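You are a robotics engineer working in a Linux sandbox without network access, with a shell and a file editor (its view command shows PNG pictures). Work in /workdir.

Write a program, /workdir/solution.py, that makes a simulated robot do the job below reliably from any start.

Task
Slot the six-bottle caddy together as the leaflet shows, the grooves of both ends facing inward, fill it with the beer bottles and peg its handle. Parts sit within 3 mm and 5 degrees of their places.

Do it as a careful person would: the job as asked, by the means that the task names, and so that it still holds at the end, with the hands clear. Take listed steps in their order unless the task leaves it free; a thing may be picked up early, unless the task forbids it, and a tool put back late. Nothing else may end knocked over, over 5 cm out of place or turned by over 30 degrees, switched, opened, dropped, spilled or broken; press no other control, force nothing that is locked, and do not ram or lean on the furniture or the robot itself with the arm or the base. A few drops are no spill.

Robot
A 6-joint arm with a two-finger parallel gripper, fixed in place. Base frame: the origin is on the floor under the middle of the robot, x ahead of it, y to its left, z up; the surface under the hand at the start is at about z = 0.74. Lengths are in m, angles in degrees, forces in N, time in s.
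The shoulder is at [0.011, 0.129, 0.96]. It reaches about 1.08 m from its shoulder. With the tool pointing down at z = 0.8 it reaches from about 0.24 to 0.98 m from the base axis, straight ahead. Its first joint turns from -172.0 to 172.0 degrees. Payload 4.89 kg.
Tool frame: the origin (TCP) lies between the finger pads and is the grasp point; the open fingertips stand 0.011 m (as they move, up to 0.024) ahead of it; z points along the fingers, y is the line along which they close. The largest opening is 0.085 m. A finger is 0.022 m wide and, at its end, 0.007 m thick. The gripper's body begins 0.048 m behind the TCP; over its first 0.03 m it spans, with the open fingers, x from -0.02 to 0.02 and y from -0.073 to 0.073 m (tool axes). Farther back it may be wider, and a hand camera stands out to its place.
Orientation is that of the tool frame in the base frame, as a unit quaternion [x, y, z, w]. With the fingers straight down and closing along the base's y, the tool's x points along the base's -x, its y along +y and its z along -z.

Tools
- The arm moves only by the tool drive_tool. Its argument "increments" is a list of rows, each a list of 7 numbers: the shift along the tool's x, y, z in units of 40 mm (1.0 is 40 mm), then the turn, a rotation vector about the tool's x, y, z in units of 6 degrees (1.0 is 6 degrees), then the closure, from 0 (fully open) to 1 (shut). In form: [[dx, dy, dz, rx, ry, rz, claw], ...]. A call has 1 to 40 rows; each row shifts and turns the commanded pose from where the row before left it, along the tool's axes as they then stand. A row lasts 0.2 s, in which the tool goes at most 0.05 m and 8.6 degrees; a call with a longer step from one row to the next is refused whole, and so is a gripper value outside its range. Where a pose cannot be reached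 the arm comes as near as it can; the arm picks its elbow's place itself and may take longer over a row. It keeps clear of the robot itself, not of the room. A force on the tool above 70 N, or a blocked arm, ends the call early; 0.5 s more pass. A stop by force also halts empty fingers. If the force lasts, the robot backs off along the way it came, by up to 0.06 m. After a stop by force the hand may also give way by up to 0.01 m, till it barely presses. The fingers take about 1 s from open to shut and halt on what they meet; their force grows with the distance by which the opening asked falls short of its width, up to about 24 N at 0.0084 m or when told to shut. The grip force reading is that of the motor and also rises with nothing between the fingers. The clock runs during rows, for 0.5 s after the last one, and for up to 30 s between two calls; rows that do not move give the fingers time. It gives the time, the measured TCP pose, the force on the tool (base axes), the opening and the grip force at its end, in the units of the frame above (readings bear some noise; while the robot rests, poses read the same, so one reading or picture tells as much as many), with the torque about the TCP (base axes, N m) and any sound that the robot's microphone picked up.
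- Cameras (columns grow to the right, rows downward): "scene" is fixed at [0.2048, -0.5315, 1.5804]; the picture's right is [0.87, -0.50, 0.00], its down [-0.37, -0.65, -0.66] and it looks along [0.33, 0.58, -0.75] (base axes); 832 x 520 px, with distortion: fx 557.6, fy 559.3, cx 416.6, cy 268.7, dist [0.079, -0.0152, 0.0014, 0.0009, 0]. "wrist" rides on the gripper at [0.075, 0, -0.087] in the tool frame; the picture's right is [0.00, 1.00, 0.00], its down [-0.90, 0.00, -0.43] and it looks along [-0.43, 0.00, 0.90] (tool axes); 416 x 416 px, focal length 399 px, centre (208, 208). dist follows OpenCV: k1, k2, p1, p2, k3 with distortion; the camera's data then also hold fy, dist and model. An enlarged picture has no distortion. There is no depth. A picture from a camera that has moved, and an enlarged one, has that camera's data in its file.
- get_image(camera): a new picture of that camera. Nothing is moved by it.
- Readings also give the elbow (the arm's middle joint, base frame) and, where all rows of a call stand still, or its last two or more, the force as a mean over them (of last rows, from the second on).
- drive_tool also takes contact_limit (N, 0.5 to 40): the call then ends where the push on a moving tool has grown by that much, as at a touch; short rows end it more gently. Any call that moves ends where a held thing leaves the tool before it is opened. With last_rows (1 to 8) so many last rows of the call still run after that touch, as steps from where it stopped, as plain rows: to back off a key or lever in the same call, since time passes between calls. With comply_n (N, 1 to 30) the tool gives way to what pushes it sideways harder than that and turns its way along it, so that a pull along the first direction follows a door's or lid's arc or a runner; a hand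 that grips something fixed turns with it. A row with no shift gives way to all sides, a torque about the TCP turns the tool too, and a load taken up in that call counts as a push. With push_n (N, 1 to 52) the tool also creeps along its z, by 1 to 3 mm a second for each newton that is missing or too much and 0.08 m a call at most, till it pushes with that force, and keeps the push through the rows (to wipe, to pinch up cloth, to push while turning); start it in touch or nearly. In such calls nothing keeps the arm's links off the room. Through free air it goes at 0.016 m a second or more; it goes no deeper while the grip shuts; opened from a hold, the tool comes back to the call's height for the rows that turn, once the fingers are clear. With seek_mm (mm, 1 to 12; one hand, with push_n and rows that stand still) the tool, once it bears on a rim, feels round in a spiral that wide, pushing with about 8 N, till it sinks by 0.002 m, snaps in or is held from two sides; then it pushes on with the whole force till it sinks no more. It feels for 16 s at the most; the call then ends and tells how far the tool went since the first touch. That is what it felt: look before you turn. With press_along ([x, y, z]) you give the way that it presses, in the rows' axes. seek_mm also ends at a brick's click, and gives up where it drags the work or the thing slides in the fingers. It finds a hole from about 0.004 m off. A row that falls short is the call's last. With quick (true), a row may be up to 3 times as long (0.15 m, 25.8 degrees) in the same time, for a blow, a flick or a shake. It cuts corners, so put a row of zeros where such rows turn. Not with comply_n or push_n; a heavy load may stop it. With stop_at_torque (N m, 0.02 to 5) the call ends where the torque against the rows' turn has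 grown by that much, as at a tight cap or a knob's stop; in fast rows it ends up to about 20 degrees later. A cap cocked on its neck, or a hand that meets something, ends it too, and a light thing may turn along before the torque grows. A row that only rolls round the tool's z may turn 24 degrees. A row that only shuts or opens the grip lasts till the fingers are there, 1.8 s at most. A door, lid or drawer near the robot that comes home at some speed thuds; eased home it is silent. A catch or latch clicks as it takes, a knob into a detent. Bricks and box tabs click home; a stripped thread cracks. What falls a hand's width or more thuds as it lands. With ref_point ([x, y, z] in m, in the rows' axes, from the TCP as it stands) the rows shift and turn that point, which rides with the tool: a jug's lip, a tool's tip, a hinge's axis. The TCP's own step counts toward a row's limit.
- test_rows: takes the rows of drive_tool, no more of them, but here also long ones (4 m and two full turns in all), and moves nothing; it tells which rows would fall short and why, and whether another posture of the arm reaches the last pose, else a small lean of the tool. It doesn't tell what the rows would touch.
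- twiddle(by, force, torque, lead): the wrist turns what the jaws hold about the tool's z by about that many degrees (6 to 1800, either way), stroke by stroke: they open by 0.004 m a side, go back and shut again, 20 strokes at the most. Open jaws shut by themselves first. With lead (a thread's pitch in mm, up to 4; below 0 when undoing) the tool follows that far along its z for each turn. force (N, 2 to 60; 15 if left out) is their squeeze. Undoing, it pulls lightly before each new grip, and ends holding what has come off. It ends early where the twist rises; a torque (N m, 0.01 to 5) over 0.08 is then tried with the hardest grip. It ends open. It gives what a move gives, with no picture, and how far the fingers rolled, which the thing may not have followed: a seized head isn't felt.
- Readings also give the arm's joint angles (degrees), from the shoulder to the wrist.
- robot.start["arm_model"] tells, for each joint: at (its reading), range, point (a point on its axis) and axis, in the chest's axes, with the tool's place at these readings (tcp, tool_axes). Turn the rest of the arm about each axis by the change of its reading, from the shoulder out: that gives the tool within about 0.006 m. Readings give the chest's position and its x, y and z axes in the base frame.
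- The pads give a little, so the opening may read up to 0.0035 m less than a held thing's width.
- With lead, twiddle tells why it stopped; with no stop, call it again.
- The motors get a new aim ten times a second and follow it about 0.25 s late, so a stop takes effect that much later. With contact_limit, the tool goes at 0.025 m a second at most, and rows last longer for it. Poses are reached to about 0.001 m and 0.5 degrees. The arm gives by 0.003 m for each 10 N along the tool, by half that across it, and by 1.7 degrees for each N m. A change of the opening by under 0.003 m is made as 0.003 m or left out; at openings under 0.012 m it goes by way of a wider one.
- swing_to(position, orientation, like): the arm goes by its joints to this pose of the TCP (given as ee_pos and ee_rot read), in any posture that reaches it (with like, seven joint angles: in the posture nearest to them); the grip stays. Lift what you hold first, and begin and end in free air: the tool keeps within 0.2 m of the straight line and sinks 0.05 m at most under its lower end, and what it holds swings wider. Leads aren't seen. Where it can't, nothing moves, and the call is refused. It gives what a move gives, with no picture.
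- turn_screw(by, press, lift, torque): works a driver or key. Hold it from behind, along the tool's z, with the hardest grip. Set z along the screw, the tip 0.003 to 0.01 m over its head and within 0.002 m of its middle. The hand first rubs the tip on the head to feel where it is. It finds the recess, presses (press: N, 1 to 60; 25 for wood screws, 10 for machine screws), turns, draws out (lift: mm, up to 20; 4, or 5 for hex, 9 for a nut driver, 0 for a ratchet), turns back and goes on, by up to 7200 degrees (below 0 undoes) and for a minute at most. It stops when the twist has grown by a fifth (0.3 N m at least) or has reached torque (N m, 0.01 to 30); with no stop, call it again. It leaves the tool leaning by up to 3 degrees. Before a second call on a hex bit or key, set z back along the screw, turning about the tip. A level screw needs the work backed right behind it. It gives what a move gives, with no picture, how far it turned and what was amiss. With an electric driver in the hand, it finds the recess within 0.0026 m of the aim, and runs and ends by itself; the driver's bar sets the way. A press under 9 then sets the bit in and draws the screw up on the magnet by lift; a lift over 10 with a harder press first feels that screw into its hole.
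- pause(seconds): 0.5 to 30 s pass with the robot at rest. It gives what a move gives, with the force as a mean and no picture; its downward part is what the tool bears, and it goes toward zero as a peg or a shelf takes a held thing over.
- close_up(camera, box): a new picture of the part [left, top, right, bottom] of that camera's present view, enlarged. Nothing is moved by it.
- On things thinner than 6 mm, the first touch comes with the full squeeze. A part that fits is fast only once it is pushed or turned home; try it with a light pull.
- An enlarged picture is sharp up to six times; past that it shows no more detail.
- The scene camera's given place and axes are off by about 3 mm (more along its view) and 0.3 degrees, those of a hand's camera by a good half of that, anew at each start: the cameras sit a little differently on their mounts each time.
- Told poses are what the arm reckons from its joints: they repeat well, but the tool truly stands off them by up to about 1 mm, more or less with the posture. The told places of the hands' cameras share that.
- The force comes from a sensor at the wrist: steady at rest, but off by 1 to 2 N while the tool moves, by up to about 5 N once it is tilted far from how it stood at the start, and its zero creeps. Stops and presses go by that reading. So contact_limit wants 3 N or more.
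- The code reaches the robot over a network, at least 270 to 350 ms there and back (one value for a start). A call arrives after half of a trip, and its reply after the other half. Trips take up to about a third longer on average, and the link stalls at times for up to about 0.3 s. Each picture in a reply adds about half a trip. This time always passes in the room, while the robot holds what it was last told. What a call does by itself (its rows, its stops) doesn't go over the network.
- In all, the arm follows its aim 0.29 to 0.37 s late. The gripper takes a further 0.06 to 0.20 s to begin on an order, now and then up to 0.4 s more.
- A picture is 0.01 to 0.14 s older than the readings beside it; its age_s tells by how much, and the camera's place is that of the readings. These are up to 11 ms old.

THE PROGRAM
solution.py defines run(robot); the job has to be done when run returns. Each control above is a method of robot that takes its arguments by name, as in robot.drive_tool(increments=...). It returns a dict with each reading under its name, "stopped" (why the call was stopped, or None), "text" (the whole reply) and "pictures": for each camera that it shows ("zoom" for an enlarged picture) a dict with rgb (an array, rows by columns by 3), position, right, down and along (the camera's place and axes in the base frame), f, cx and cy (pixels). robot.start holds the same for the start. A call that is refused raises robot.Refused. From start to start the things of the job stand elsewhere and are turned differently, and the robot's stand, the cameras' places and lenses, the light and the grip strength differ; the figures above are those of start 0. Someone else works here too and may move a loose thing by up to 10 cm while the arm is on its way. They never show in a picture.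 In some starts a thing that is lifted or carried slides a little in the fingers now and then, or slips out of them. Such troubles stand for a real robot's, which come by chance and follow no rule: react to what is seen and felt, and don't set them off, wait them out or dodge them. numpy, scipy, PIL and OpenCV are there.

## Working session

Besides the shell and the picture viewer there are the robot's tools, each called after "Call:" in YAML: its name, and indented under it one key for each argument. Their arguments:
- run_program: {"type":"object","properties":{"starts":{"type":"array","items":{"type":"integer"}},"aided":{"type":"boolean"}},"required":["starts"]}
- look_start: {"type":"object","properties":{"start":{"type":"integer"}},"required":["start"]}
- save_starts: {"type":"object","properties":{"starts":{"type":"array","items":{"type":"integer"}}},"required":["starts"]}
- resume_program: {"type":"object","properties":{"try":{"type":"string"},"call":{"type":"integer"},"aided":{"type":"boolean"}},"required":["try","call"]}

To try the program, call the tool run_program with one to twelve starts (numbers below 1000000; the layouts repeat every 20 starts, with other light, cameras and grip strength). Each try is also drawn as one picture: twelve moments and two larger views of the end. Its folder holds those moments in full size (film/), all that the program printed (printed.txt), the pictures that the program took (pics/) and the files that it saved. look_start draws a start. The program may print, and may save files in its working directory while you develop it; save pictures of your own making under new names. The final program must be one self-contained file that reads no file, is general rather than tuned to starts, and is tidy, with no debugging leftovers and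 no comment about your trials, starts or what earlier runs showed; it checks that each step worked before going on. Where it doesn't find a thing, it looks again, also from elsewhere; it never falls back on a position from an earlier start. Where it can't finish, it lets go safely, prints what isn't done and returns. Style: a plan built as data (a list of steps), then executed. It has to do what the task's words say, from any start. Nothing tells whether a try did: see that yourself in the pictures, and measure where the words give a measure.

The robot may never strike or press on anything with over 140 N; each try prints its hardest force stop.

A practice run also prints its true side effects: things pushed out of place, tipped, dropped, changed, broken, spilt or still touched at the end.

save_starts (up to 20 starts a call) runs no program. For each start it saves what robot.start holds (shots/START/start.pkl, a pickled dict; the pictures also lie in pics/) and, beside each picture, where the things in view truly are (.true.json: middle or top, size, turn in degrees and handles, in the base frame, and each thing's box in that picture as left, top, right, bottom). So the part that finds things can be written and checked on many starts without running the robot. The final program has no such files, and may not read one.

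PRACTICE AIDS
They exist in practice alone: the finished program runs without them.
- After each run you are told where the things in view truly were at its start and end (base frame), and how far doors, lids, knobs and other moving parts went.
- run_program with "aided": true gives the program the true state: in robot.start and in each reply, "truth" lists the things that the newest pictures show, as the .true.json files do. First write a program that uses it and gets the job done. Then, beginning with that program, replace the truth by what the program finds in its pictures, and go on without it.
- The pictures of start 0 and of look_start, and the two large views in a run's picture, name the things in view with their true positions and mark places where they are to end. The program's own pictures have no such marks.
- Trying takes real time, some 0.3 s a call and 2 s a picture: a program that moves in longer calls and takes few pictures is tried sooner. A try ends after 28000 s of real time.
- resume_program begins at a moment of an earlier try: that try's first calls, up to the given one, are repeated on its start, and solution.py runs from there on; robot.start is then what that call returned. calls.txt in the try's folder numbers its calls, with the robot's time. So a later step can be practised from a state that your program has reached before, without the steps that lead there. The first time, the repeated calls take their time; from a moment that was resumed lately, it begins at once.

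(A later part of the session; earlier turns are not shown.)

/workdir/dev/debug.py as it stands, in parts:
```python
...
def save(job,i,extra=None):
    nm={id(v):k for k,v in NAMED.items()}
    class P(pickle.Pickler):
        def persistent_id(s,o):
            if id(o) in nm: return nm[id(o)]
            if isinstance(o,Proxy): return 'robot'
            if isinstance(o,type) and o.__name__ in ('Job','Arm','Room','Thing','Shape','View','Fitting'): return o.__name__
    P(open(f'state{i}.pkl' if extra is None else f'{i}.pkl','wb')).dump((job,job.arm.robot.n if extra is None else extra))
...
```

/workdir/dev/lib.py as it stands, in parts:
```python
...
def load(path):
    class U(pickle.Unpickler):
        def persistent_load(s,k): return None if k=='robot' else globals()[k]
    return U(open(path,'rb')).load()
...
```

Call:
run_program:
  starts: [175,176,177,178,179,180,181,182,183,184,185,186]
  aided: false

```text
start 175: the program ran to its end; ended at 1605 s after 759 calls; force stops 0; side effects: none; picture: runs/054_start175/film.png
truly, at the start (base frame, m): caddy floor middle [0.773, 0.065, 0.749], turned 174.0 degrees; caddy end middle [0.806, 0.494, 0.854], turned -104.0 degrees; handle peg middle [0.644, -0.144, 0.766], turned 90.0 degrees; caddy end middle [0.755, -0.348, 0.854], turned 90.0 degrees; handle peg middle [0.744, -0.144, 0.766], turned 90.0 degrees; maple slat middle [0.769, 0.417, 0.765], turned -14.0 degrees; maple slat middle [0.744, 0.318, 0.765], turned -14.0 degrees; red slat middle [0.777, 0.45, 0.765], turned -14.0 degrees; red slat middle [0.752, 0.351, 0.765], turned -14.0 degrees; maple slat middle [0.736, 0.285, 0.765], turned -14.0 degrees; maple slat middle [0.76, 0.384, 0.765], turned -14.0 degrees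; long divider middle [0.587, 0.427, 0.784], turned -104.0 degrees; short divider middle [0.647, 0.487, 0.781], turned -104.0 degrees; short divider middle [0.612, 0.345, 0.781], turned -104.0 degrees; small beer bottle middle [0.595, -0.204, 0.837], turned -150.0 degrees; small beer bottle middle [0.695, -0.204, 0.837], turned -125.0 degrees
truly, at the end (base frame, m): caddy floor middle [0.773, 0.065, 0.749], turned 174.0 degrees; caddy end middle [0.671, 0.076, 0.852], turned -6.0 degrees; handle peg middle [0.659, 0.077, 0.952], turned 115.0 degrees; caddy end middle [0.875, 0.055, 0.852], turned 174.0 degrees; handle peg middle [0.89, 0.053, 0.952], turned -141.0 degrees; maple slat middle [0.766, 0.0, 0.772], turned -6.0 degrees; maple slat middle [0.766, 0.0, 0.828], turned -6.0 degrees; red slat middle [0.766, 0.0, 0.8], turned -6.0 degrees; red slat middle [0.779, 0.131, 0.8], turned -6.0 degrees; maple slat middle [0.779, 0.131, 0.828], turned -6.0 degrees; maple slat middle [0.78, 0.131, 0.772], turned -6.0 degrees; long divider middle [0.773, 0.065, 0.785], turned 174.0 degrees; short divider middle [0.739, 0.069, 0.788], turned 84.0 degrees; short divider middle [0.806, 0.062, 0.788], turned 84.0 degrees; small beer bottle middle [0.709, 0.105, 0.841], turned -126.0 degrees; small beer bottle middle [0.777, 0.099, 0.841], turned -101.0 degrees
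Trying again: the short divider slipped out of the fingers.
Trying again: no way to bring the short divider to its place.
Trying again: the short divider slipped out of the fingers.
Trying again: no way to bring the short divider to its place.
The caddy is built, filled and pegged.

start 176: the program ran to its end; ended at 1515 s after 757 calls; force stops 0; side effects: none; picture: runs/054_start176/film.png
truly, at the start (base frame, m): caddy floor middle [0.71, 0.183, 0.749], turned -93.0 degrees; caddy end middle [0.736, 0.604, 0.854], turned -96.0 degrees; handle peg middle [0.607, -0.043, 0.766], turned 91.0 degrees; caddy end middle [0.722, -0.244, 0.854], turned 91.0 degrees; handle peg middle [0.707, -0.04, 0.766], turned 91.0 degrees; maple slat middle [0.71, 0.523, 0.765], turned -6.0 degrees; maple slat middle [0.699, 0.421, 0.765], turned -6.0 degrees; red slat middle [0.713, 0.556, 0.765], turned -6.0 degrees; red slat middle [0.702, 0.455, 0.765], turned -6.0 degrees; maple slat middle [0.695, 0.387, 0.765], turned -6.0 degrees; maple slat middle [0.706, 0.489, 0.765], turned -6.0 degrees; long divider middle [0.528, 0.508, 0.784], turned -96.0 degrees; short divider middle [0.58, 0.576, 0.781], turned -96.0 degrees; short divider middle [0.564, 0.431, 0.781], turned -96.0 degrees; small beer bottle middle [0.558, -0.104, 0.837], turned -149.0 degrees; small beer bottle middle [0.658, -0.101, 0.837], turned -124.0 degrees
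truly, at the end (base frame, m): caddy floor middle [0.711, 0.184, 0.749], turned -93.0 degrees; caddy end middle [0.704, 0.082, 0.852], turned 87.0 degrees; handle peg middle [0.703, 0.066, 0.952], turned 131.0 degrees; caddy end middle [0.717, 0.287, 0.852], turned -93.0 degrees; handle peg middle [0.717, 0.299, 0.952], turned 104.0 degrees; maple slat middle [0.776, 0.18, 0.828], turned 87.0 degrees; red slat middle [0.645, 0.189, 0.8], turned 87.0 degrees; maple slat middle [0.645, 0.188, 0.828], turned 87.0 degrees; maple slat middle [0.645, 0.189, 0.772], turned -93.0 degrees; short divider middle [0.709, 0.151, 0.788], turned -3.0 degrees; short divider middle [0.713, 0.218, 0.788], turned 177.0 degrees; small beer bottle middle [0.674, 0.12, 0.841], turned 176.0 degrees; small beer bottle middle [0.677, 0.186, 0.841], turned -98.0 degrees; small beer bottle middle [0.681, 0.253, 0.841], turned -13.0 degrees; small beer bottle middle [0.741, 0.115, 0.841], turned 12.0 degrees; small beer bottle middle [0.744, 0.182, 0.841], turned -23.0 degrees
Trying again: the handle and the ends do not sit in their places.
The caddy is built, filled and pegged.

start 177: the program ran to its end; ended at 1531 s after 755 calls; force stops 0; side effects: none; picture: runs/054_start177/film.png
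truly, at the start (base frame, m): caddy floor middle [0.644, 0.192, 0.749], turned -86.0 degrees; caddy end middle [0.666, 0.614, 0.854], turned -88.0 degrees; handle peg middle [0.74, -0.15, 0.762], turned 88.0 degrees; caddy end middle [0.632, -0.236, 0.854], turned 90.0 degrees; handle peg middle [0.622, -0.032, 0.766], turned 90.0 degrees; maple slat middle [0.651, 0.529, 0.765], turned 2.0 degrees; maple slat middle [0.654, 0.427, 0.765], turned 2.0 degrees; red slat middle [0.65, 0.563, 0.765], turned 2.0 degrees; red slat middle [0.653, 0.461, 0.765], turned 2.0 degrees; maple slat middle [0.655, 0.393, 0.765], turned 2.0 degrees; maple slat middle [0.652, 0.495, 0.765], turned 2.0 degrees; long divider middle [0.473, 0.489, 0.784], turned -88.0 degrees; short divider middle [0.515, 0.564, 0.781], turned -88.0 degrees; short divider middle [0.52, 0.418, 0.781], turned -88.0 degrees; small beer bottle middle [0.472, -0.092, 0.837], turned -150.0 degrees; small beer bottle middle [0.572, -0.092, 0.837], turned -125.0 degrees
truly, at the end (base frame, m): caddy floor middle [0.644, 0.192, 0.749], turned -86.0 degrees; caddy end middle [0.637, 0.294, 0.852], turned -86.0 degrees; handle peg middle [0.653, 0.074, 0.952], turned 130.0 degrees; caddy end middle [0.652, 0.089, 0.852], turned 94.0 degrees; handle peg middle [0.636, 0.307, 0.952], turned 109.0 degrees; maple slat middle [0.71, 0.195, 0.828], turned 94.0 degrees; red slat middle [0.579, 0.186, 0.8], turned 94.0 degrees; maple slat middle [0.579, 0.186, 0.828], turned 94.0 degrees; maple slat middle [0.578, 0.186, 0.772], turned 94.0 degrees; long divider middle [0.644, 0.192, 0.785], turned -86.0 degrees; short divider middle [0.646, 0.158, 0.788], turned -176.0 degrees; short divider middle [0.642,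 0.226, 0.788], turned -176.0 degrees; small beer bottle middle [0.616, 0.123, 0.841], turned -176.0 degrees; small beer bottle middle [0.611, 0.189, 0.841], turned -91.0 degrees; small beer bottle middle [0.606, 0.256, 0.841], turned -6.0 degrees; small beer bottle middle [0.683, 0.127, 0.841], turned 19.0 degrees
Trying again: the peg is not where it was.
The caddy is built, filled and pegged.

start 178: the program ran to its end; ended at 1361 s after 701 calls; force stops 0; side effects: none; picture: runs/054_start178/film.png
truly, at the start (base frame, m): caddy floor middle [0.7, 0.078, 0.749], turned -173.0 degrees; caddy end middle [0.751, 0.509, 0.854], turned -91.0 degrees; handle peg middle [0.598, -0.154, 0.766], turned 97.0 degrees; caddy end middle [0.733, -0.342, 0.854], turned 97.0 degrees; handle peg middle [0.697, -0.141, 0.766], turned 97.0 degrees; maple slat middle [0.731, 0.426, 0.765], turned -1.0 degrees; maple slat middle [0.729, 0.324, 0.765], turned -1.0 degrees; red slat middle [0.732, 0.46, 0.765], turned -1.0 degrees; red slat middle [0.73, 0.358, 0.765], turned -1.0 degrees; maple slat middle [0.728, 0.29, 0.765], turned -1.0 degrees; maple slat middle [0.731, 0.392, 0.765], turned -1.0 degrees; long divider middle [0.552, 0.396, 0.784], turned -91.0 degrees; short divider middle [0.597, 0.468, 0.781], turned -91.0 degrees; short divider middle [0.594, 0.322, 0.781], turned -91.0 degrees; small beer bottle middle [0.556, -0.22, 0.837], turned -143.0 degrees; small beer bottle middle [0.655, -0.207, 0.837], turned -118.0 degrees
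truly, at the end (base frame, m): caddy floor middle [0.7, 0.078, 0.749], turned -173.0 degrees; caddy end middle [0.802, 0.089, 0.852], turned -173.0 degrees; handle peg middle [0.585, 0.064, 0.952], turned 102.0 degrees; caddy end middle [0.599, 0.066, 0.852], turned 7.0 degrees; handle peg middle [0.817, 0.09, 0.952], turned 22.0 degrees; maple slat middle [0.709, 0.013, 0.772], turned 7.0 degrees; maple slat middle [0.709, 0.012, 0.828], turned 6.0 degrees; red slat middle [0.709, 0.012, 0.8], turned 7.0 degrees; maple slat middle [0.694, 0.143, 0.828], turned 7.0 degrees; short divider middle [0.667, 0.073, 0.788], turned 96.0 degrees; short divider middle [0.734, 0.081, 0.788], turned 96.0 degrees; small beer bottle middle [0.629, 0.103, 0.841], turned -84.0 degrees; small beer bottle middle [0.697, 0.111, 0.841], turned -89.0 degrees; small beer bottle middle [0.763, 0.119, 0.841], turned -64.0 degrees; small beer bottle middle [0.638, 0.036, 0.841], turned 1.0 degrees; small beer bottle middle [0.704, 0.045, 0.841], turned -13.0 degrees
Trying again: the bottle slipped out of the fingers.
The caddy is built, filled and pegged.

start 179: the program ran to its end; ended at 1405 s after 713 calls; force stops 0; side effects: none; picture: runs/054_start179/film.png
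truly, at the start (base frame, m): caddy floor middle [0.661, 0.138, 0.749], turned -92.0 degrees; caddy end middle [0.679, 0.558, 0.854], turned -90.0 degrees; handle peg middle [0.545, -0.108, 0.766], turned 98.0 degrees; caddy end middle [0.683, -0.295, 0.854], turned 98.0 degrees; handle peg middle [0.644, -0.094, 0.766], turned 98.0 degrees; maple slat middle [0.66, 0.474, 0.765], turned 0.0 degrees; maple slat middle [0.66, 0.372, 0.765], turned 0.0 degrees; red slat middle [0.66, 0.508, 0.765], turned 0.0 degrees; red slat middle [0.66, 0.406, 0.765], turned 0.0 degrees; maple slat middle [0.66, 0.338, 0.765], turned 0.0 degrees; maple slat middle [0.66, 0.44, 0.765], turned 0.0 degrees; long divider middle [0.481, 0.441, 0.784], turned -90.0 degrees; short divider middle [0.525, 0.514, 0.781], turned -90.0 degrees; short divider middle [0.525, 0.368, 0.781], turned -90.0 degrees; small beer bottle middle [0.504, -0.175, 0.837], turned -142.0 degrees; small beer bottle middle [0.603, -0.161, 0.837], turned -117.0 degrees
truly, at the end (base frame, m): caddy floor middle [0.661, 0.138, 0.749], turned -92.0 degrees; caddy end middle [0.664, 0.24, 0.852], turned -92.0 degrees; handle peg middle [0.656, 0.02, 0.952], turned 133.0 degrees; caddy end middle [0.657, 0.035, 0.852], turned 88.0 degrees; handle peg middle [0.664, 0.254, 0.952], turned 104.0 degrees; maple slat middle [0.727, 0.136, 0.828], turned 88.0 degrees; red slat middle [0.727, 0.136, 0.8], turned 88.0 degrees; red slat middle [0.595, 0.141, 0.8], turned 88.0 degrees; maple slat middle [0.595, 0.14, 0.828], turned 88.0 degrees; maple slat middle [0.595, 0.14, 0.772], turned 88.0 degrees; long divider middle [0.661, 0.138, 0.785], turned -92.0 degrees; short divider middle [0.66, 0.104, 0.788], turned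 178.0 degrees; short divider middle [0.662, 0.171, 0.788], turned 178.0 degrees; small beer bottle middle [0.625, 0.072, 0.841], turned -152.0 degrees; small beer bottle middle [0.628, 0.139, 0.841], turned -97.0 degrees; small beer bottle middle [0.629, 0.207, 0.841], turned -12.0 degrees
The caddy is built, filled and pegged.

start 180: the program ran to its end; ended at 1617 s after 780 calls; force stops 0; side effects: none; picture: runs/054_start180/film.png
truly, at the start (base frame, m): caddy floor middle [0.628, 0.085, 0.749], turned -153.0 degrees; caddy end middle [0.632, 0.508, 0.854], turned -90.0 degrees; handle peg middle [0.591, -0.368, 0.762], turned 30.0 degrees; caddy end middle [0.632, -0.336, 0.854], turned 90.0 degrees; handle peg middle [0.622, -0.132, 0.766], turned 90.0 degrees; maple slat middle [0.614, 0.424, 0.765], turned 0.0 degrees; maple slat middle [0.614, 0.322, 0.765], turned 0.0 degrees; red slat middle [0.614, 0.458, 0.765], turned 0.0 degrees; red slat middle [0.614, 0.356, 0.765], turned 0.0 degrees; maple slat middle [0.614, 0.288, 0.765], turned 0.0 degrees; maple slat middle [0.614, 0.39, 0.765], turned 0.0 degrees; long divider middle [0.435, 0.39, 0.784], turned -90.0 degrees; short divider middle [0.479, 0.463, 0.781], turned -90.0 degrees; short divider middle [0.479, 0.317, 0.781], turned -90.0 degrees; small beer bottle middle [0.472, -0.192, 0.837], turned -150.0 degrees; small beer bottle middle [0.572, -0.192, 0.837], turned -125.0 degrees
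truly, at the end (base frame, m): caddy floor middle [0.628, 0.084, 0.749], turned -153.0 degrees; caddy end middle [0.72, 0.131, 0.852], turned -153.0 degrees; handle peg middle [0.523, 0.03, 0.952], turned 58.0 degrees; caddy end middle [0.537, 0.037, 0.852], turned 27.0 degrees; handle peg middle [0.731, 0.137, 0.952], turned 42.0 degrees; maple slat middle [0.599, 0.143, 0.828], turned 27.0 degrees; maple slat middle [0.599, 0.143, 0.772], turned 27.0 degrees; red slat middle [0.599, 0.143, 0.8], turned 27.0 degrees; red slat middle [0.659, 0.026, 0.8], turned 27.0 degrees; maple slat middle [0.659, 0.026, 0.828], turned 27.0 degrees; maple slat middle [0.659, 0.026, 0.772], turned 27.0 degrees; long divider middle [0.628, 0.084, 0.785], turned -153.0 degrees; short divider middle [0.598, 0.068, 0.788], turned 117.0 degrees; short divider middle [0.658, 0.1, 0.788], turned 117.0 degrees; small beer bottle middle [0.554, 0.082, 0.841], turned -93.0 degrees; small beer bottle middle [0.613, 0.114, 0.841], turned -98.0 degrees
Trying again: the maple slat slipped out of the fingers.
Trying again: no way to bring the maple slat to its place.
Trying again: the peg is not where it was.
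The caddy is built, filled and pegged.

start 181: the program ran to its end; ended at 1637 s after 775 calls; force stops 0; side effects: none; picture: runs/054_start181/film.png
truly, at the start (base frame, m): caddy floor middle [0.765, 0.198, 0.749], turned -171.0 degrees; caddy end middle [0.782, 0.608, 0.854], turned -90.0 degrees; handle peg middle [0.672, -0.032, 0.766], turned 90.0 degrees; caddy end middle [0.782, -0.236, 0.854], turned 90.0 degrees; handle peg middle [0.772, -0.032, 0.766], turned 90.0 degrees; maple slat middle [0.764, 0.524, 0.765], turned 0.0 degrees; maple slat middle [0.764, 0.422, 0.765], turned 0.0 degrees; red slat middle [0.764, 0.558, 0.765], turned 0.0 degrees; red slat middle [0.764, 0.456, 0.765], turned 0.0 degrees; maple slat middle [0.764, 0.388, 0.765], turned 0.0 degrees; maple slat middle [0.764, 0.49, 0.765], turned 0.0 degrees; long divider middle [0.585, 0.49, 0.784], turned -90.0 degrees; short divider middle [0.629, 0.563, 0.781], turned -90.0 degrees; short divider middle [0.629, 0.417, 0.781], turned -90.0 degrees; small beer bottle middle [0.622, -0.092, 0.837], turned -150.0 degrees; small beer bottle middle [0.722, -0.092, 0.837], turned -125.0 degrees
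truly, at the end (base frame, m): caddy floor middle [0.765, 0.198, 0.749], turned -171.0 degrees; caddy end middle [0.664, 0.183, 0.852], turned 8.0 degrees; handle peg middle [0.649, 0.18, 0.952], turned 129.0 degrees; caddy end middle [0.866, 0.213, 0.852], turned -171.0 degrees; handle peg middle [0.88, 0.216, 0.952], turned -6.0 degrees; maple slat middle [0.775, 0.133, 0.772], turned 9.0 degrees; maple slat middle [0.776, 0.133, 0.828], turned 9.0 degrees; red slat middle [0.776, 0.133, 0.8], turned 9.0 degrees; red slat middle [0.756, 0.263, 0.8], turned 9.0 degrees; maple slat middle [0.756, 0.263, 0.828], turned 8.0 degrees; maple slat middle [0.756, 0.263, 0.772], turned 9.0 degrees; long divider middle [0.765, 0.198, 0.785], turned -171.0 degrees; short divider middle [0.732, 0.193, 0.788], turned -81.0 degrees; short divider middle [0.798, 0.203, 0.788], turned 99.0 degrees; small beer bottle middle [0.694, 0.221, 0.841], turned -110.0 degrees; small beer bottle middle [0.759, 0.23, 0.841], turned -86.0 degrees
Trying again: the maple slat slipped out of the fingers.
Trying again: the short divider slipped out of the fingers.
Trying again: no way to bring the short divider to its place.
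Trying again: the short divider slipped out of the fingers.
Trying again: no way to bring the short divider to its place.
The caddy is built, filled and pegged.

start 182: the program ran to its end; ended at 1431 s after 724 calls; force stops 0; side effects: none; picture: runs/054_start182/film.png
truly, at the start (base frame, m): caddy floor middle [0.706, 0.08, 0.749], turned -87.0 degrees; caddy end middle [0.688, 0.504, 0.854], turned -96.0 degrees; handle peg middle [0.551, -0.148, 0.766], turned 92.0 degrees; caddy end middle [0.668, -0.348, 0.854], turned 92.0 degrees; handle peg middle [0.65, -0.145, 0.766], turned 92.0 degrees; maple slat middle [0.661, 0.423, 0.765], turned -6.0 degrees; maple slat middle [0.65, 0.321, 0.765], turned -6.0 degrees; red slat middle [0.665, 0.456, 0.765], turned -6.0 degrees; red slat middle [0.653, 0.355, 0.765], turned -6.0 degrees; maple slat middle [0.646, 0.287, 0.765], turned -6.0 degrees; maple slat middle [0.657, 0.389, 0.765], turned -6.0 degrees; long divider middle [0.479, 0.409, 0.784], turned -96.0 degrees; short divider middle [0.531, 0.476, 0.781], turned -96.0 degrees; short divider middle [0.515, 0.331, 0.781], turned -96.0 degrees; small beer bottle middle [0.503, -0.21, 0.837], turned -148.0 degrees; small beer bottle middle [0.603, -0.207, 0.837], turned -123.0 degrees
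truly, at the end (base frame, m): caddy floor middle [0.705, 0.079, 0.749], turned -88.0 degrees; caddy end middle [0.702, 0.182, 0.852], turned -88.0 degrees; handle peg middle [0.71, -0.037, 0.952], turned 138.0 degrees; caddy end middle [0.709, -0.023, 0.852], turned 92.0 degrees; handle peg middle [0.701, 0.196, 0.952], turned 107.0 degrees; maple slat middle [0.771, 0.081, 0.828], turned -88.0 degrees; red slat middle [0.639, 0.076, 0.8], turned -88.0 degrees; maple slat middle [0.64, 0.077, 0.828], turned -88.0 degrees; maple slat middle [0.64, 0.076, 0.772], turned -88.0 degrees; long divider middle [0.705, 0.079, 0.785], turned 92.0 degrees; short divider middle [0.707, 0.046, 0.788], turned -178.0 degrees; short divider middle [0.704, 0.113, 0.788], turned -178.0 degrees; small beer bottle middle [0.673, 0.01, 0.841], turned -178.0 degrees; small beer bottle middle [0.672, 0.078, 0.841], turned -92.0 degrees; small beer bottle middle [0.669, 0.145, 0.841], turned -8.0 degrees; small beer bottle middle [0.742, 0.012, 0.841], turned 48.0 degrees
The caddy is built, filled and pegged.

start 183: the program ran to its end; ended at 1420 s after 700 calls; force stops 0; side effects: none; picture: runs/054_start183/film.png
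truly, at the start (base frame, m): caddy floor middle [0.653, 0.07, 0.749], turned -164.0 degrees; caddy end middle [0.704, 0.507, 0.854], turned -94.0 degrees; handle peg middle [0.572, -0.14, 0.766], turned 92.0 degrees; caddy end middle [0.688, -0.341, 0.854], turned 92.0 degrees; handle peg middle [0.672, -0.137, 0.766], turned 92.0 degrees; maple slat middle [0.68, 0.424, 0.765], turned -4.0 degrees; maple slat middle [0.673, 0.323, 0.765], turned -4.0 degrees; red slat middle [0.683, 0.458, 0.765], turned -4.0 degrees; red slat middle [0.675, 0.356, 0.765], turned -4.0 degrees; maple slat middle [0.671, 0.289, 0.765], turned -4.0 degrees; maple slat middle [0.678, 0.39, 0.765], turned -4.0 degrees; long divider middle [0.499, 0.403, 0.784], turned -94.0 degrees; short divider middle [0.549, 0.473, 0.781], turned -94.0 degrees; short divider middle [0.538, 0.327, 0.781], turned -94.0 degrees; small beer bottle middle [0.523, -0.201, 0.837], turned -148.0 degrees; small beer bottle middle [0.623, -0.198, 0.837], turned -123.0 degrees
truly, at the end (base frame, m): caddy floor middle [0.653, 0.07, 0.749], turned -164.0 degrees; caddy end middle [0.752, 0.099, 0.852], turned -164.0 degrees; handle peg middle [0.542, 0.038, 0.952], turned 112.0 degrees; caddy end middle [0.555, 0.042, 0.852], turned 16.0 degrees; handle peg middle [0.765, 0.103, 0.952], turned 31.0 degrees; maple slat middle [0.672, 0.007, 0.772], turned 16.0 degrees; maple slat middle [0.671, 0.007, 0.828], turned 16.0 degrees; red slat middle [0.671, 0.007, 0.8], turned 16.0 degrees; red slat middle [0.635, 0.133, 0.8], turned 16.0 degrees; maple slat middle [0.635, 0.134, 0.828], turned 16.0 degrees; maple slat middle [0.635, 0.133, 0.772], turned 16.0 degrees; long divider middle [0.653, 0.07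, 0.785], turned -164.0 degrees; short divider middle [0.62, 0.061, 0.788], turned 106.0 degrees; short divider middle [0.685, 0.08, 0.788], turned 106.0 degrees; small beer bottle middle [0.58, 0.084, 0.841], turned -103.0 degrees; small beer bottle middle [0.644, 0.102, 0.841], turned -109.0 degrees
The caddy is built, filled and pegged.

start 184: the program ran to its end; ended at 1449 s after 720 calls; force stops 0; side effects: none; picture: runs/054_start184/film.png
truly, at the start (base frame, m): caddy floor middle [0.748, 0.14, 0.749], turned -88.0 degrees; caddy end middle [0.773, 0.559, 0.854], turned -91.0 degrees; caddy end middle [0.776, -0.299, 0.854], turned 87.0 degrees; handle peg middle [0.776, -0.095, 0.766], turned 87.0 degrees; maple slat middle [0.754, 0.476, 0.765], turned -1.0 degrees; maple slat middle [0.752, 0.374, 0.765], turned -1.0 degrees; red slat middle [0.754, 0.51, 0.765], turned -1.0 degrees; red slat middle [0.753, 0.408, 0.765], turned -1.0 degrees; maple slat middle [0.752, 0.34, 0.765], turned -1.0 degrees; maple slat middle [0.753, 0.442, 0.765], turned -1.0 degrees; long divider middle [0.574, 0.444, 0.784], turned -91.0 degrees; short divider middle [0.619, 0.516, 0.781], turned -91.0 degrees; short divider middle [0.617, 0.37, 0.781], turned -91.0 degrees; small beer bottle middle [0.623, -0.147, 0.837], turned -153.0 degrees; small beer bottle middle [0.723, -0.152, 0.837], turned -128.0 degrees; small beer bottle middle [0.823, -0.157, 0.837], turned -103.0 degrees
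truly, at the end (base frame, m): caddy floor middle [0.749, 0.14, 0.749], turned -88.0 degrees; caddy end middle [0.753, 0.037, 0.852], turned 92.0 degrees; handle peg middle [0.754, 0.024, 0.952], turned 81.0 degrees; caddy end middle [0.744, 0.242, 0.852], turned -88.0 degrees; handle peg middle [0.744, 0.257, 0.952], turned 107.0 degrees; maple slat middle [0.815, 0.143, 0.828], turned -87.0 degrees; red slat middle [0.683, 0.137, 0.8], turned -87.0 degrees; maple slat middle [0.683, 0.138, 0.828], turned -88.0 degrees; maple slat middle [0.683, 0.137, 0.772], turned 93.0 degrees; long divider middle [0.749, 0.14, 0.785], turned 92.0 degrees; short divider middle [0.751, 0.107, 0.788], turned -178.0 degrees; short divider middle [0.747, 0.174, 0.788], turned -177.0 degrees; small beer bottle middle [0.718, 0.072, 0.841], turned -177.0 degrees; small beer bottle middle [0.716, 0.138, 0.841], turned -92.0 degrees; small beer bottle middle [0.712, 0.205, 0.841], turned -8.0 degrees; small beer bottle middle [0.785, 0.074, 0.841], turned 18.0 degrees
Trying again: the peg is not where it was.
The caddy is built, filled and pegged.

start 185: the program ran to its end; ended at 1462 s after 739 calls; force stops 0; side effects: none; picture: runs/054_start185/film.png
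truly, at the start (base frame, m): caddy floor middle [0.758, 0.101, 0.749], turned 2.0 degrees; caddy end middle [0.82, 0.502, 0.854], turned -95.0 degrees; handle peg middle [0.631, -0.149, 0.766], turned 96.0 degrees; caddy end middle [0.762, -0.34, 0.854], turned 96.0 degrees; handle peg middle [0.884, -0.269, 0.762], turned 107.0 degrees; maple slat middle [0.794, 0.42, 0.765], turned -5.0 degrees; maple slat middle [0.785, 0.319, 0.765], turned -5.0 degrees; red slat middle [0.797, 0.454, 0.765], turned -5.0 degrees; red slat middle [0.788, 0.353, 0.765], turned -5.0 degrees; maple slat middle [0.782, 0.285, 0.765], turned -5.0 degrees; maple slat middle [0.791, 0.386, 0.765], turned -5.0 degrees; long divider middle [0.613, 0.403, 0.784], turned -95.0 degrees; short divider middle [0.663, 0.472, 0.781], turned -95.0 degrees; short divider middle [0.65, 0.326, 0.781], turned -95.0 degrees; small beer bottle middle [0.588, -0.214, 0.837], turned -144.0 degrees; small beer bottle middle [0.687, -0.203, 0.837], turned -119.0 degrees
truly, at the end (base frame, m): caddy floor middle [0.758, 0.101, 0.749], turned 2.0 degrees; caddy end middle [0.656, 0.098, 0.852], turned 2.0 degrees; handle peg middle [0.642, 0.097, 0.952], turned 122.0 degrees; caddy end middle [0.86, 0.104, 0.852], turned -178.0 degrees; handle peg middle [0.875, 0.105, 0.952], turned -108.0 degrees; maple slat middle [0.76, 0.035, 0.772], turned 2.0 degrees; maple slat middle [0.76, 0.035, 0.828], turned 2.0 degrees; red slat middle [0.761, 0.035, 0.8], turned 2.0 degrees; red slat middle [0.756, 0.167, 0.8], turned 2.0 degrees; maple slat middle [0.756, 0.167, 0.828], turned 2.0 degrees; maple slat middle [0.756, 0.167, 0.772], turned 2.0 degrees; long divider middle [0.758, 0.101, 0.785], turned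 -178.0 degrees; short divider middle [0.724, 0.099, 0.788], turned 92.0 degrees; short divider middle [0.791, 0.102, 0.788], turned 92.0 degrees; small beer bottle middle [0.689, 0.132, 0.841], turned -118.0 degrees; small beer bottle middle [0.756, 0.134, 0.841], turned -93.0 degrees
Trying again: the peg is not where it was.
The caddy is built, filled and pegged.

start 186: the program ran to its end; ended at 1704 s after 817 calls; force stops 0; side effects: none; picture: runs/054_start186/film.png
truly, at the start (base frame, m): caddy floor middle [0.612, 0.13, 0.749], turned -93.0 degrees; caddy end middle [0.661, 0.552, 0.854], turned -94.0 degrees; handle peg middle [0.522, -0.082, 0.766], turned 90.0 degrees; caddy end middle [0.632, -0.286, 0.854], turned 90.0 degrees; handle peg middle [0.474, -0.314, 0.762], turned -68.0 degrees; maple slat middle [0.638, 0.47, 0.765], turned -4.0 degrees; maple slat middle [0.631, 0.368, 0.765], turned -4.0 degrees; red slat middle [0.64, 0.503, 0.765], turned -4.0 degrees; red slat middle [0.633, 0.402, 0.765], turned -4.0 degrees; maple slat middle [0.629, 0.334, 0.765], turned -4.0 degrees; maple slat middle [0.636, 0.436, 0.765], turned -4.0 degrees; long divider middle [0.457, 0.447, 0.784], turned -94.0 degrees; short divider middle [0.505, 0.517, 0.781], turned -94.0 degrees; short divider middle [0.496, 0.371, 0.781], turned -94.0 degrees; small beer bottle middle [0.472, -0.142, 0.837], turned -150.0 degrees; small beer bottle middle [0.572, -0.142, 0.837], turned -125.0 degrees
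truly, at the end (base frame, m): caddy floor middle [0.611, 0.131, 0.749], turned -93.0 degrees; caddy end middle [0.616, 0.233, 0.852], turned -93.0 degrees; handle peg middle [0.606, 0.013, 0.952], turned 133.0 degrees; caddy end middle [0.606, 0.029, 0.852], turned 87.0 degrees; handle peg middle [0.616, 0.246, 0.952], turned -33.0 degrees; maple slat middle [0.677, 0.128, 0.828], turned 87.0 degrees; red slat middle [0.546, 0.134, 0.8], turned 87.0 degrees; maple slat middle [0.546, 0.134, 0.828], turned 87.0 degrees; maple slat middle [0.546, 0.134, 0.772], turned 87.0 degrees; long divider middle [0.612, 0.131, 0.785], turned -93.0 degrees; short divider middle [0.611, 0.098, 0.788], turned 177.0 degrees; short divider middle [0.614, 0.165, 0.788], turned 178.0 degrees; small beer bottle middle [0.575, 0.066, 0.841], turned 178.0 degrees; small beer bottle middle [0.578, 0.132, 0.841], turned -98.0 degrees; small beer bottle middle [0.581, 0.2, 0.841], turned -13.0 degrees; small beer bottle middle [0.642, 0.062, 0.841], turned 12.0 degrees
Trying again: the maple slat slipped out of the fingers.
Trying again: the peg is not where it was.
The caddy is built, filled and pegged.
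```

```bash
cd /workdir; cp solution.py final_054.py; ls runs/054_start175 runs/054_start175/film; python3 -c "
from PIL import Image
import glob
for f in sorted(glob.glob('runs/054_start175/film/*'))[-3:]+['runs/054_start175/film.png']: print(f,Image.open(f).size)"
```

```text
runs/054_start175:
calls.txt
film
film.png
pics
printed.txt
solution.py

runs/054_start175/film:
00_0s.png
01_74s.png
02_134s.png
03_199s.png
04_278s.png
05_384s.png
06_481s.png
07_671s.png
08_944s.png
09_1175s.png
10_1379s.png
11_1605s.png
runs/054_start175/film/09_1175s.png (640, 400)
runs/054_start175/film/10_1379s.png (640, 400)
runs/054_start175/film/11_1605s.png (640, 400)
runs/054_start175/film.png (1280, 1000)
```

View /workdir/runs/054_start176/film.png

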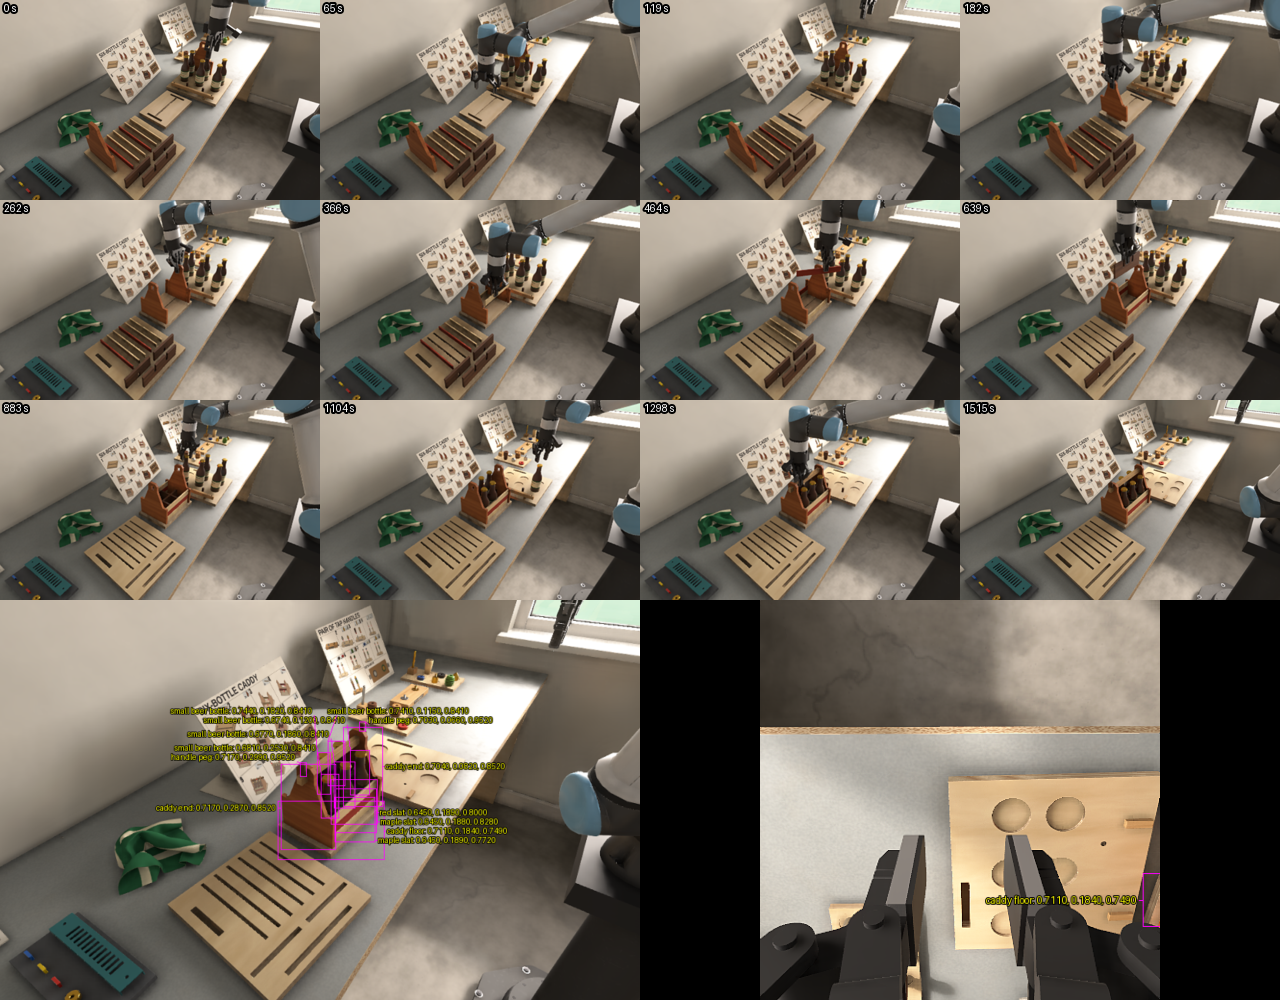

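```bash
cd /workdir; cat runs/054_start176/printed.txt | cut -c1-200; ls runs/054_start176/pics | tail -6; tail -5 runs/054_start176/calls.txt | cut -c1-200
cat > /tmp/ends.py <<'EOF'
import sys,glob,json
from PIL import Image,ImageDraw
runs=sorted(glob.glob(f'/workdir/runs/{sys.argv[1]}_*'))
W,H=430,380; M=Image.new('RGB',(W*4,H*((len(runs)+3)//4)))
for k,r in enumerate(runs):
    f=[p for p in sorted(glob.glob(r+'/pics/*.png'),key=lambda p:int(p.split('/')[-1].split('_')[0]))][-1]
    im=Image.open(f).convert('RGB'); im.thumbnail((W,H)); M.paste(im,(k%4*W,k//4*H)); ImageDraw.Draw(M).text((k%4*W+3,k//4*H+3),r[-3:],fill='yellow')
M.save('/workdir/view/ends.png')
EOF
python3 /tmp/ends.py 054
```

```text
Trying again: the handle and the ends do not sit in their places.
The caddy is built, filled and pegged.
801_zoom.json
801_zoom.png
809_wrist.json
809_wrist.png
810_zoom.json
810_zoom.png
753 1505.2 s drive_tool
754 1505.7 s get_image
755 1506.1 s close_up
756 1508.8 s drive_tool
757 1514.8 s drive_tool
```

View /workdir/view/ends.png

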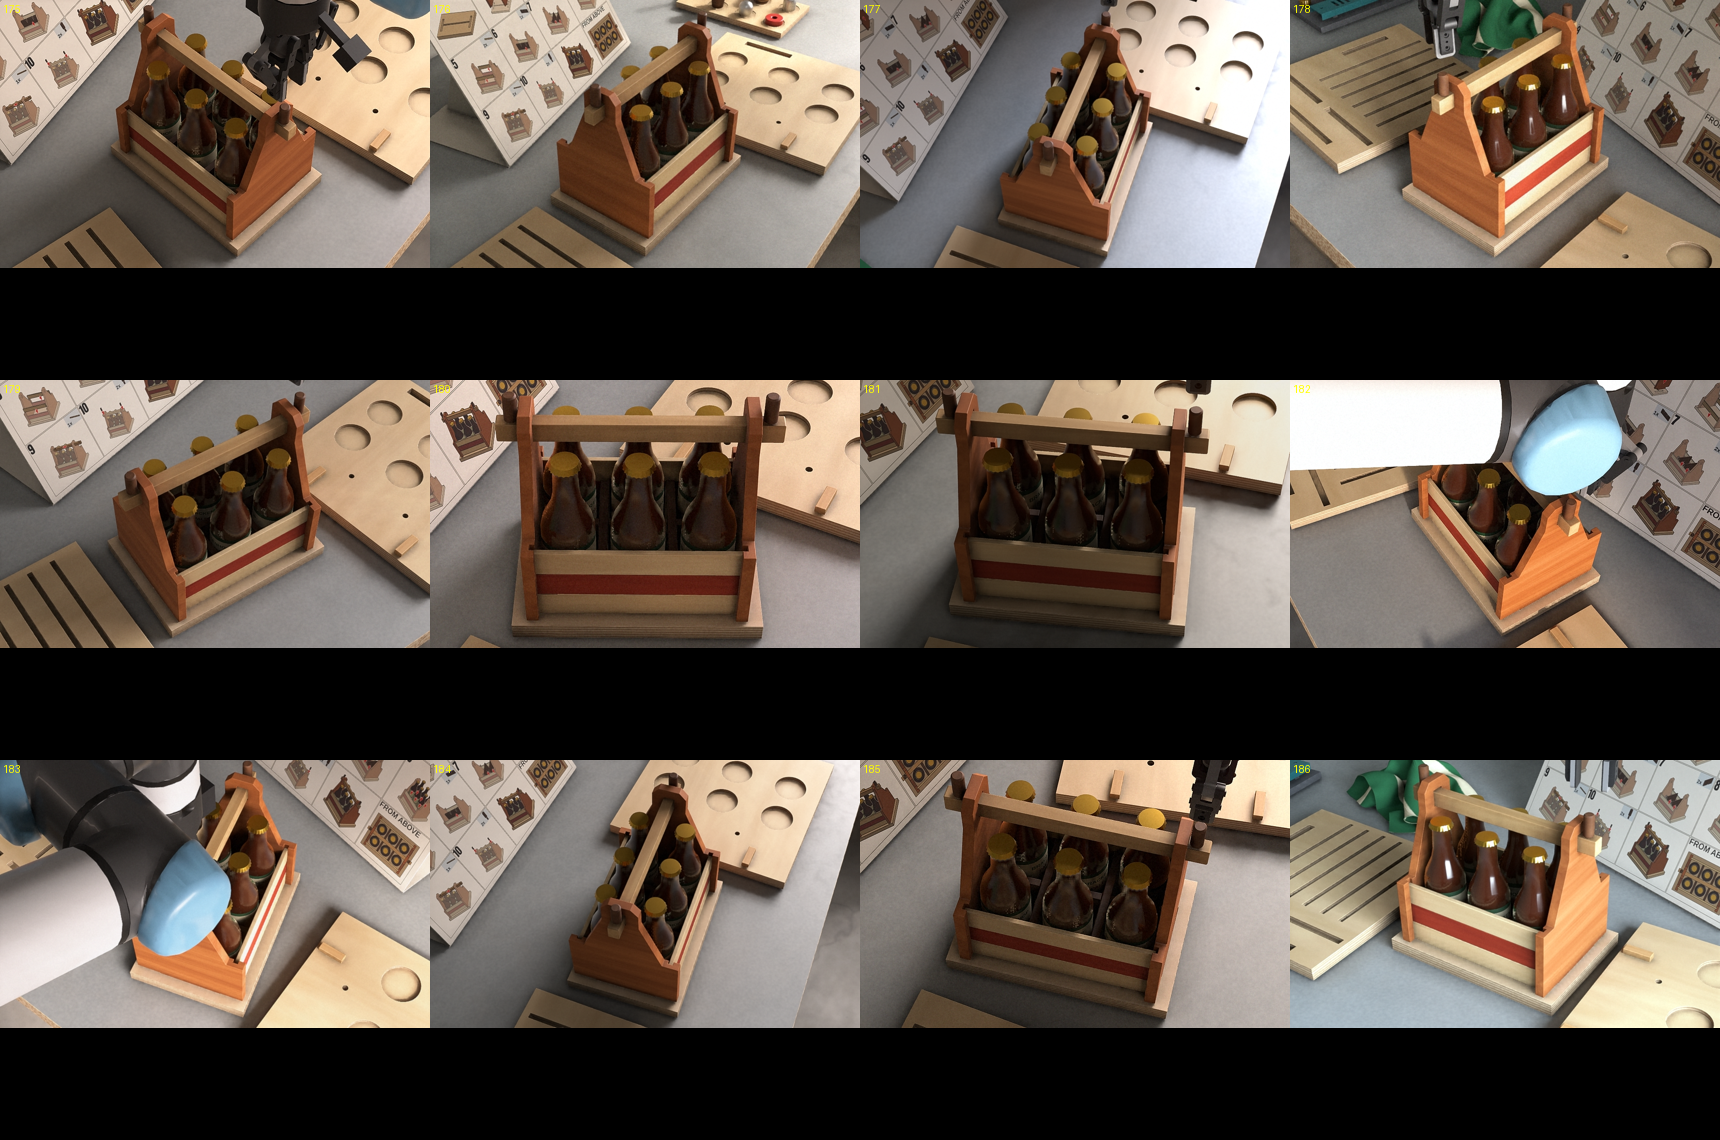

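```bash
cd /workdir; cat > /tmp/m.py <<'EOF'
import numpy as np
# start: floor x y yaw, ends, pegs  (mm, copied from the reply)
D={175:(773,65,174,(671,76),(875,55),(659,77),(890,53)),176:(711,184,-93,(704,82),(717,287),(703,66),(717,299)),
177:(644,192,-86,(637,294),(652,89),(653,74),(636,307)),178:(700,78,-173,(802,89),(599,66),(585,64),(817,90)),
179:(661,138,-92,(664,240),(657,35),(656,20),(664,254)),180:(628,84,-153,(720,131),(537,37),(523,30),(731,137)),
181:(765,198,-171,(664,183),(866,213),(649,180),(880,216)),182:(705,79,-88,(702,182),(709,-23),(710,-37),(701,196)),
183:(653,70,-164,(752,99),(555,42),(542,38),(765,103)),184:(749,140,-88,(753,37),(744,242),(754,24),(744,257)),
185:(758,101,2,(656,98),(860,104),(642,97),(875,105)),186:(611,131,-93,(616,233),(606,29),(606,13),(616,246))}
for s,(x,y,a,*P) in D.items():
    a=np.radians(a); R=np.array([[np.cos(a),np.sin(a)],[-np.sin(a),np.cos(a)]]); L=(np.array(P)-[x,y])@R.T
    E=L-np.c_[np.sign(L[:,0])*[102.3,102.3,116.3,116.3],np.zeros(4)]
    print(s,'ends',np.linalg.norm(E[:2],axis=1).round(1),'pegs',np.linalg.norm(E[2:],axis=1).round(1),'handle along',E[2:,0].mean().round(1))
EOF
python3 /tmp/m.py; for r in runs/053_*; do echo -n "${r: -3} "; grep '^  holes' $r/log.txt | tail -2 | tr '\n' ' ' | cut -c1-170; echo; done
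```

```text
175 ends [0.4 0.7] pegs [1.7 1.3] handle along -1.5
176 ends [1.7 1.1] pegs [2.7 1.1] handle along 1.6
177 ends [0.1 1.3] pegs [2.2 1. ] handle along 1.5
178 ends [1.5 0.7] pegs [0.5 2.7] handle along -0.9
179 ends [0.6 0.9] pegs [2.  1.1] handle along 1.0
180 ends [1.  0.6] pegs [1.8 0.7] handle along 1.1
181 ends [1. 1.] pegs [1.1 0.2] handle along 0.5
182 ends [1.  0.5] pegs [1.  0.8] handle along -0.5
183 ends [1.  0.4] pegs [0.8 1. ] handle along -0.6
184 ends [0.9 1.4] pegs [1.  1.2] handle along -0.5
185 ends [0.6 0.6] pegs [0.2 0.8] handle along 0.5
186 ends [0.4 0.4] pegs [2.2 1.6] handle along 1.5
163   holes [-0.49  0.12] [[0.89 0.67 0.45]]   holes [-0.5  -0.32] [-0.58 -0.81 -0.09 -0.01  0.01  0.12] 

164   holes [ 0.31 -0.78] [[-0.35 -0.3   0.7 ]]   holes [ 0.08 -0.31] [ 0.08 -0.31 -0.02 -0.14 -0.02 -0.04] 

165   holes [-0.96 -0.53] [[-0.03 -0.63  0.39]]   holes [-0.86 -0.51] [-0.21 -0.14 -0.06  0.02 -0.09 -0.23] 

166   holes [ 0.34 -0.05] [[ 0.71 -0.07  1.73]]   holes [0.57 0.6 ] [-1.58  0.51 -0.03  0.11 -0.02 -0.01] 

167   holes [-0.15  2.29] [[0.09 0.23 1.09]]   holes [0.04 1.88] [-1.27 -1.19 -0.01  0.16  0.06 -0.09] 

168   holes [ 0.4  -0.31] [[0.69 0.38 1.31]]   holes [-0.5 -0.1] [-0.76 -0.79 -0.1  -0.06 -0.09  0.19] 

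169   holes [-0.44 -0.21] [[-0.15  0.12  0.8 ]]   holes [ 0.29 -0.23] [-0.88 -0.08 -0.04  0.06  0.06  0.09] 

170   holes [1.03 0.07] [[0.7  0.14 0.81]]   holes [0.54 0.82] [ 0.06  0.31 -0.01  0.22 -0.04  0.03] 

171   holes [-6.15  2.18] [[-0.71 -0.33 -0.21]]   holes [3.86 1.36] [ 0.2  -0.43  0.   -0.02  0.01  0.02] 

172   holes [ 0.33 -0.42] [[0.32 0.54 1.37]]   holes [ 0.57 -0.38] [ 0.66 -0.67  0.01 -0.12  0.07  0.3 ] 

173 
174   holes [0.54 1.04] [[-0.28 -0.2   0.05]]   holes [0.39 0.5 ] [-1.16 -0.58 -0.04  0.06  0.06 -0.25] 
```

```bash
cd /workdir; cat runs/054_start176/pics/809_wrist.json | head -c 600; echo; cat > /tmp/m2.py <<'EOF'
import numpy as np,glob,json,re
exec(open('/tmp/m.py').read().split('for s,')[0])
MOUNT = np.array([[0, -0.9027, -0.4303, 75.0], [1, 0, 0, 0], [0, -0.4303, 0.9027, -87.4], [0, 0, 0, 1]])
for s,(x,y,a,*P) in D.items():
    a=np.radians(a); R=np.array([[np.cos(a),np.sin(a)],[-np.sin(a),np.cos(a)]]); L=(np.array(P)-[x,y])@R.T
    E=L-np.c_[np.sign(L[:,0])*[102.3,102.3,116.3,116.3],np.zeros(4)]
    sg=0
    for f in sorted(glob.glob(f'/workdir/runs/054_start{s}/pics/*wrist.json'),key=lambda p:int(p.split('/')[-1].split('_')[0]))[-60:]:
        c=json.load(open(f)); T=np.eye(4); T[:3,:3]=np.column_stack([c[k] for k in('right','down','along')]); T[:3,3]=np.array(c['position'])*1000
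        t=(T@np.linalg.inv(MOUNT))[:3,3]; l=R@(t[:2]-[x,y])
        if abs(l[0])>200 and abs(l[1])<6 and 930<t[2]<970: sg=-np.sign(l[0])
    print(s,'push',sg,'handle ahead %.1f'%(sg*E[2:,0].mean()),'ends ahead',(sg*E[:2,0]).round(1))
EOF
python3 /tmp/m2.py
```

```text
{"position": [0.6237, 0.0519, 1.1186], "right": [-0.1901, 0.9818, -0.0014], "down": [0.873, 0.1697, 0.4573], "along": [0.4492, 0.0857, -0.8893], "f": 399.2, "cx": 208.0, "cy": 208.0, "age_s": 0.051}
175 push -1.0 handle ahead 1.5 ends ahead [-0.3  0.2]
176 push -1.0 handle ahead -1.6 ends ahead [0.1 0.9]
177 push 1.0 handle ahead 1.5 ends ahead [0.1 1. ]
178 push -1.0 handle ahead 0.9 ends ahead [0.3 0.6]
179 push -1.0 handle ahead -1.0 ends ahead [-0.3 -0.8]
180 push -1.0 handle ahead -1.1 ends ahead [ 1.  -0.1]
181 push -1.0 handle ahead -0.5 ends ahead [ 0.2 -0.2]
182 push 1.0 handle ahead -0.5 ends ahead [-0.7 -0.2]
183 push -1.0 handle ahead 0.6 ends ahead [0.9 0.4]
184 push 1.0 handle ahead -0.5 ends ahead [0.8 0.2]
185 push 1.0 handle ahead 0.5 ends ahead [ 0.3 -0.3]
186 push -1.0 handle ahead -1.5 ends ahead [-0.2  0.2]
```

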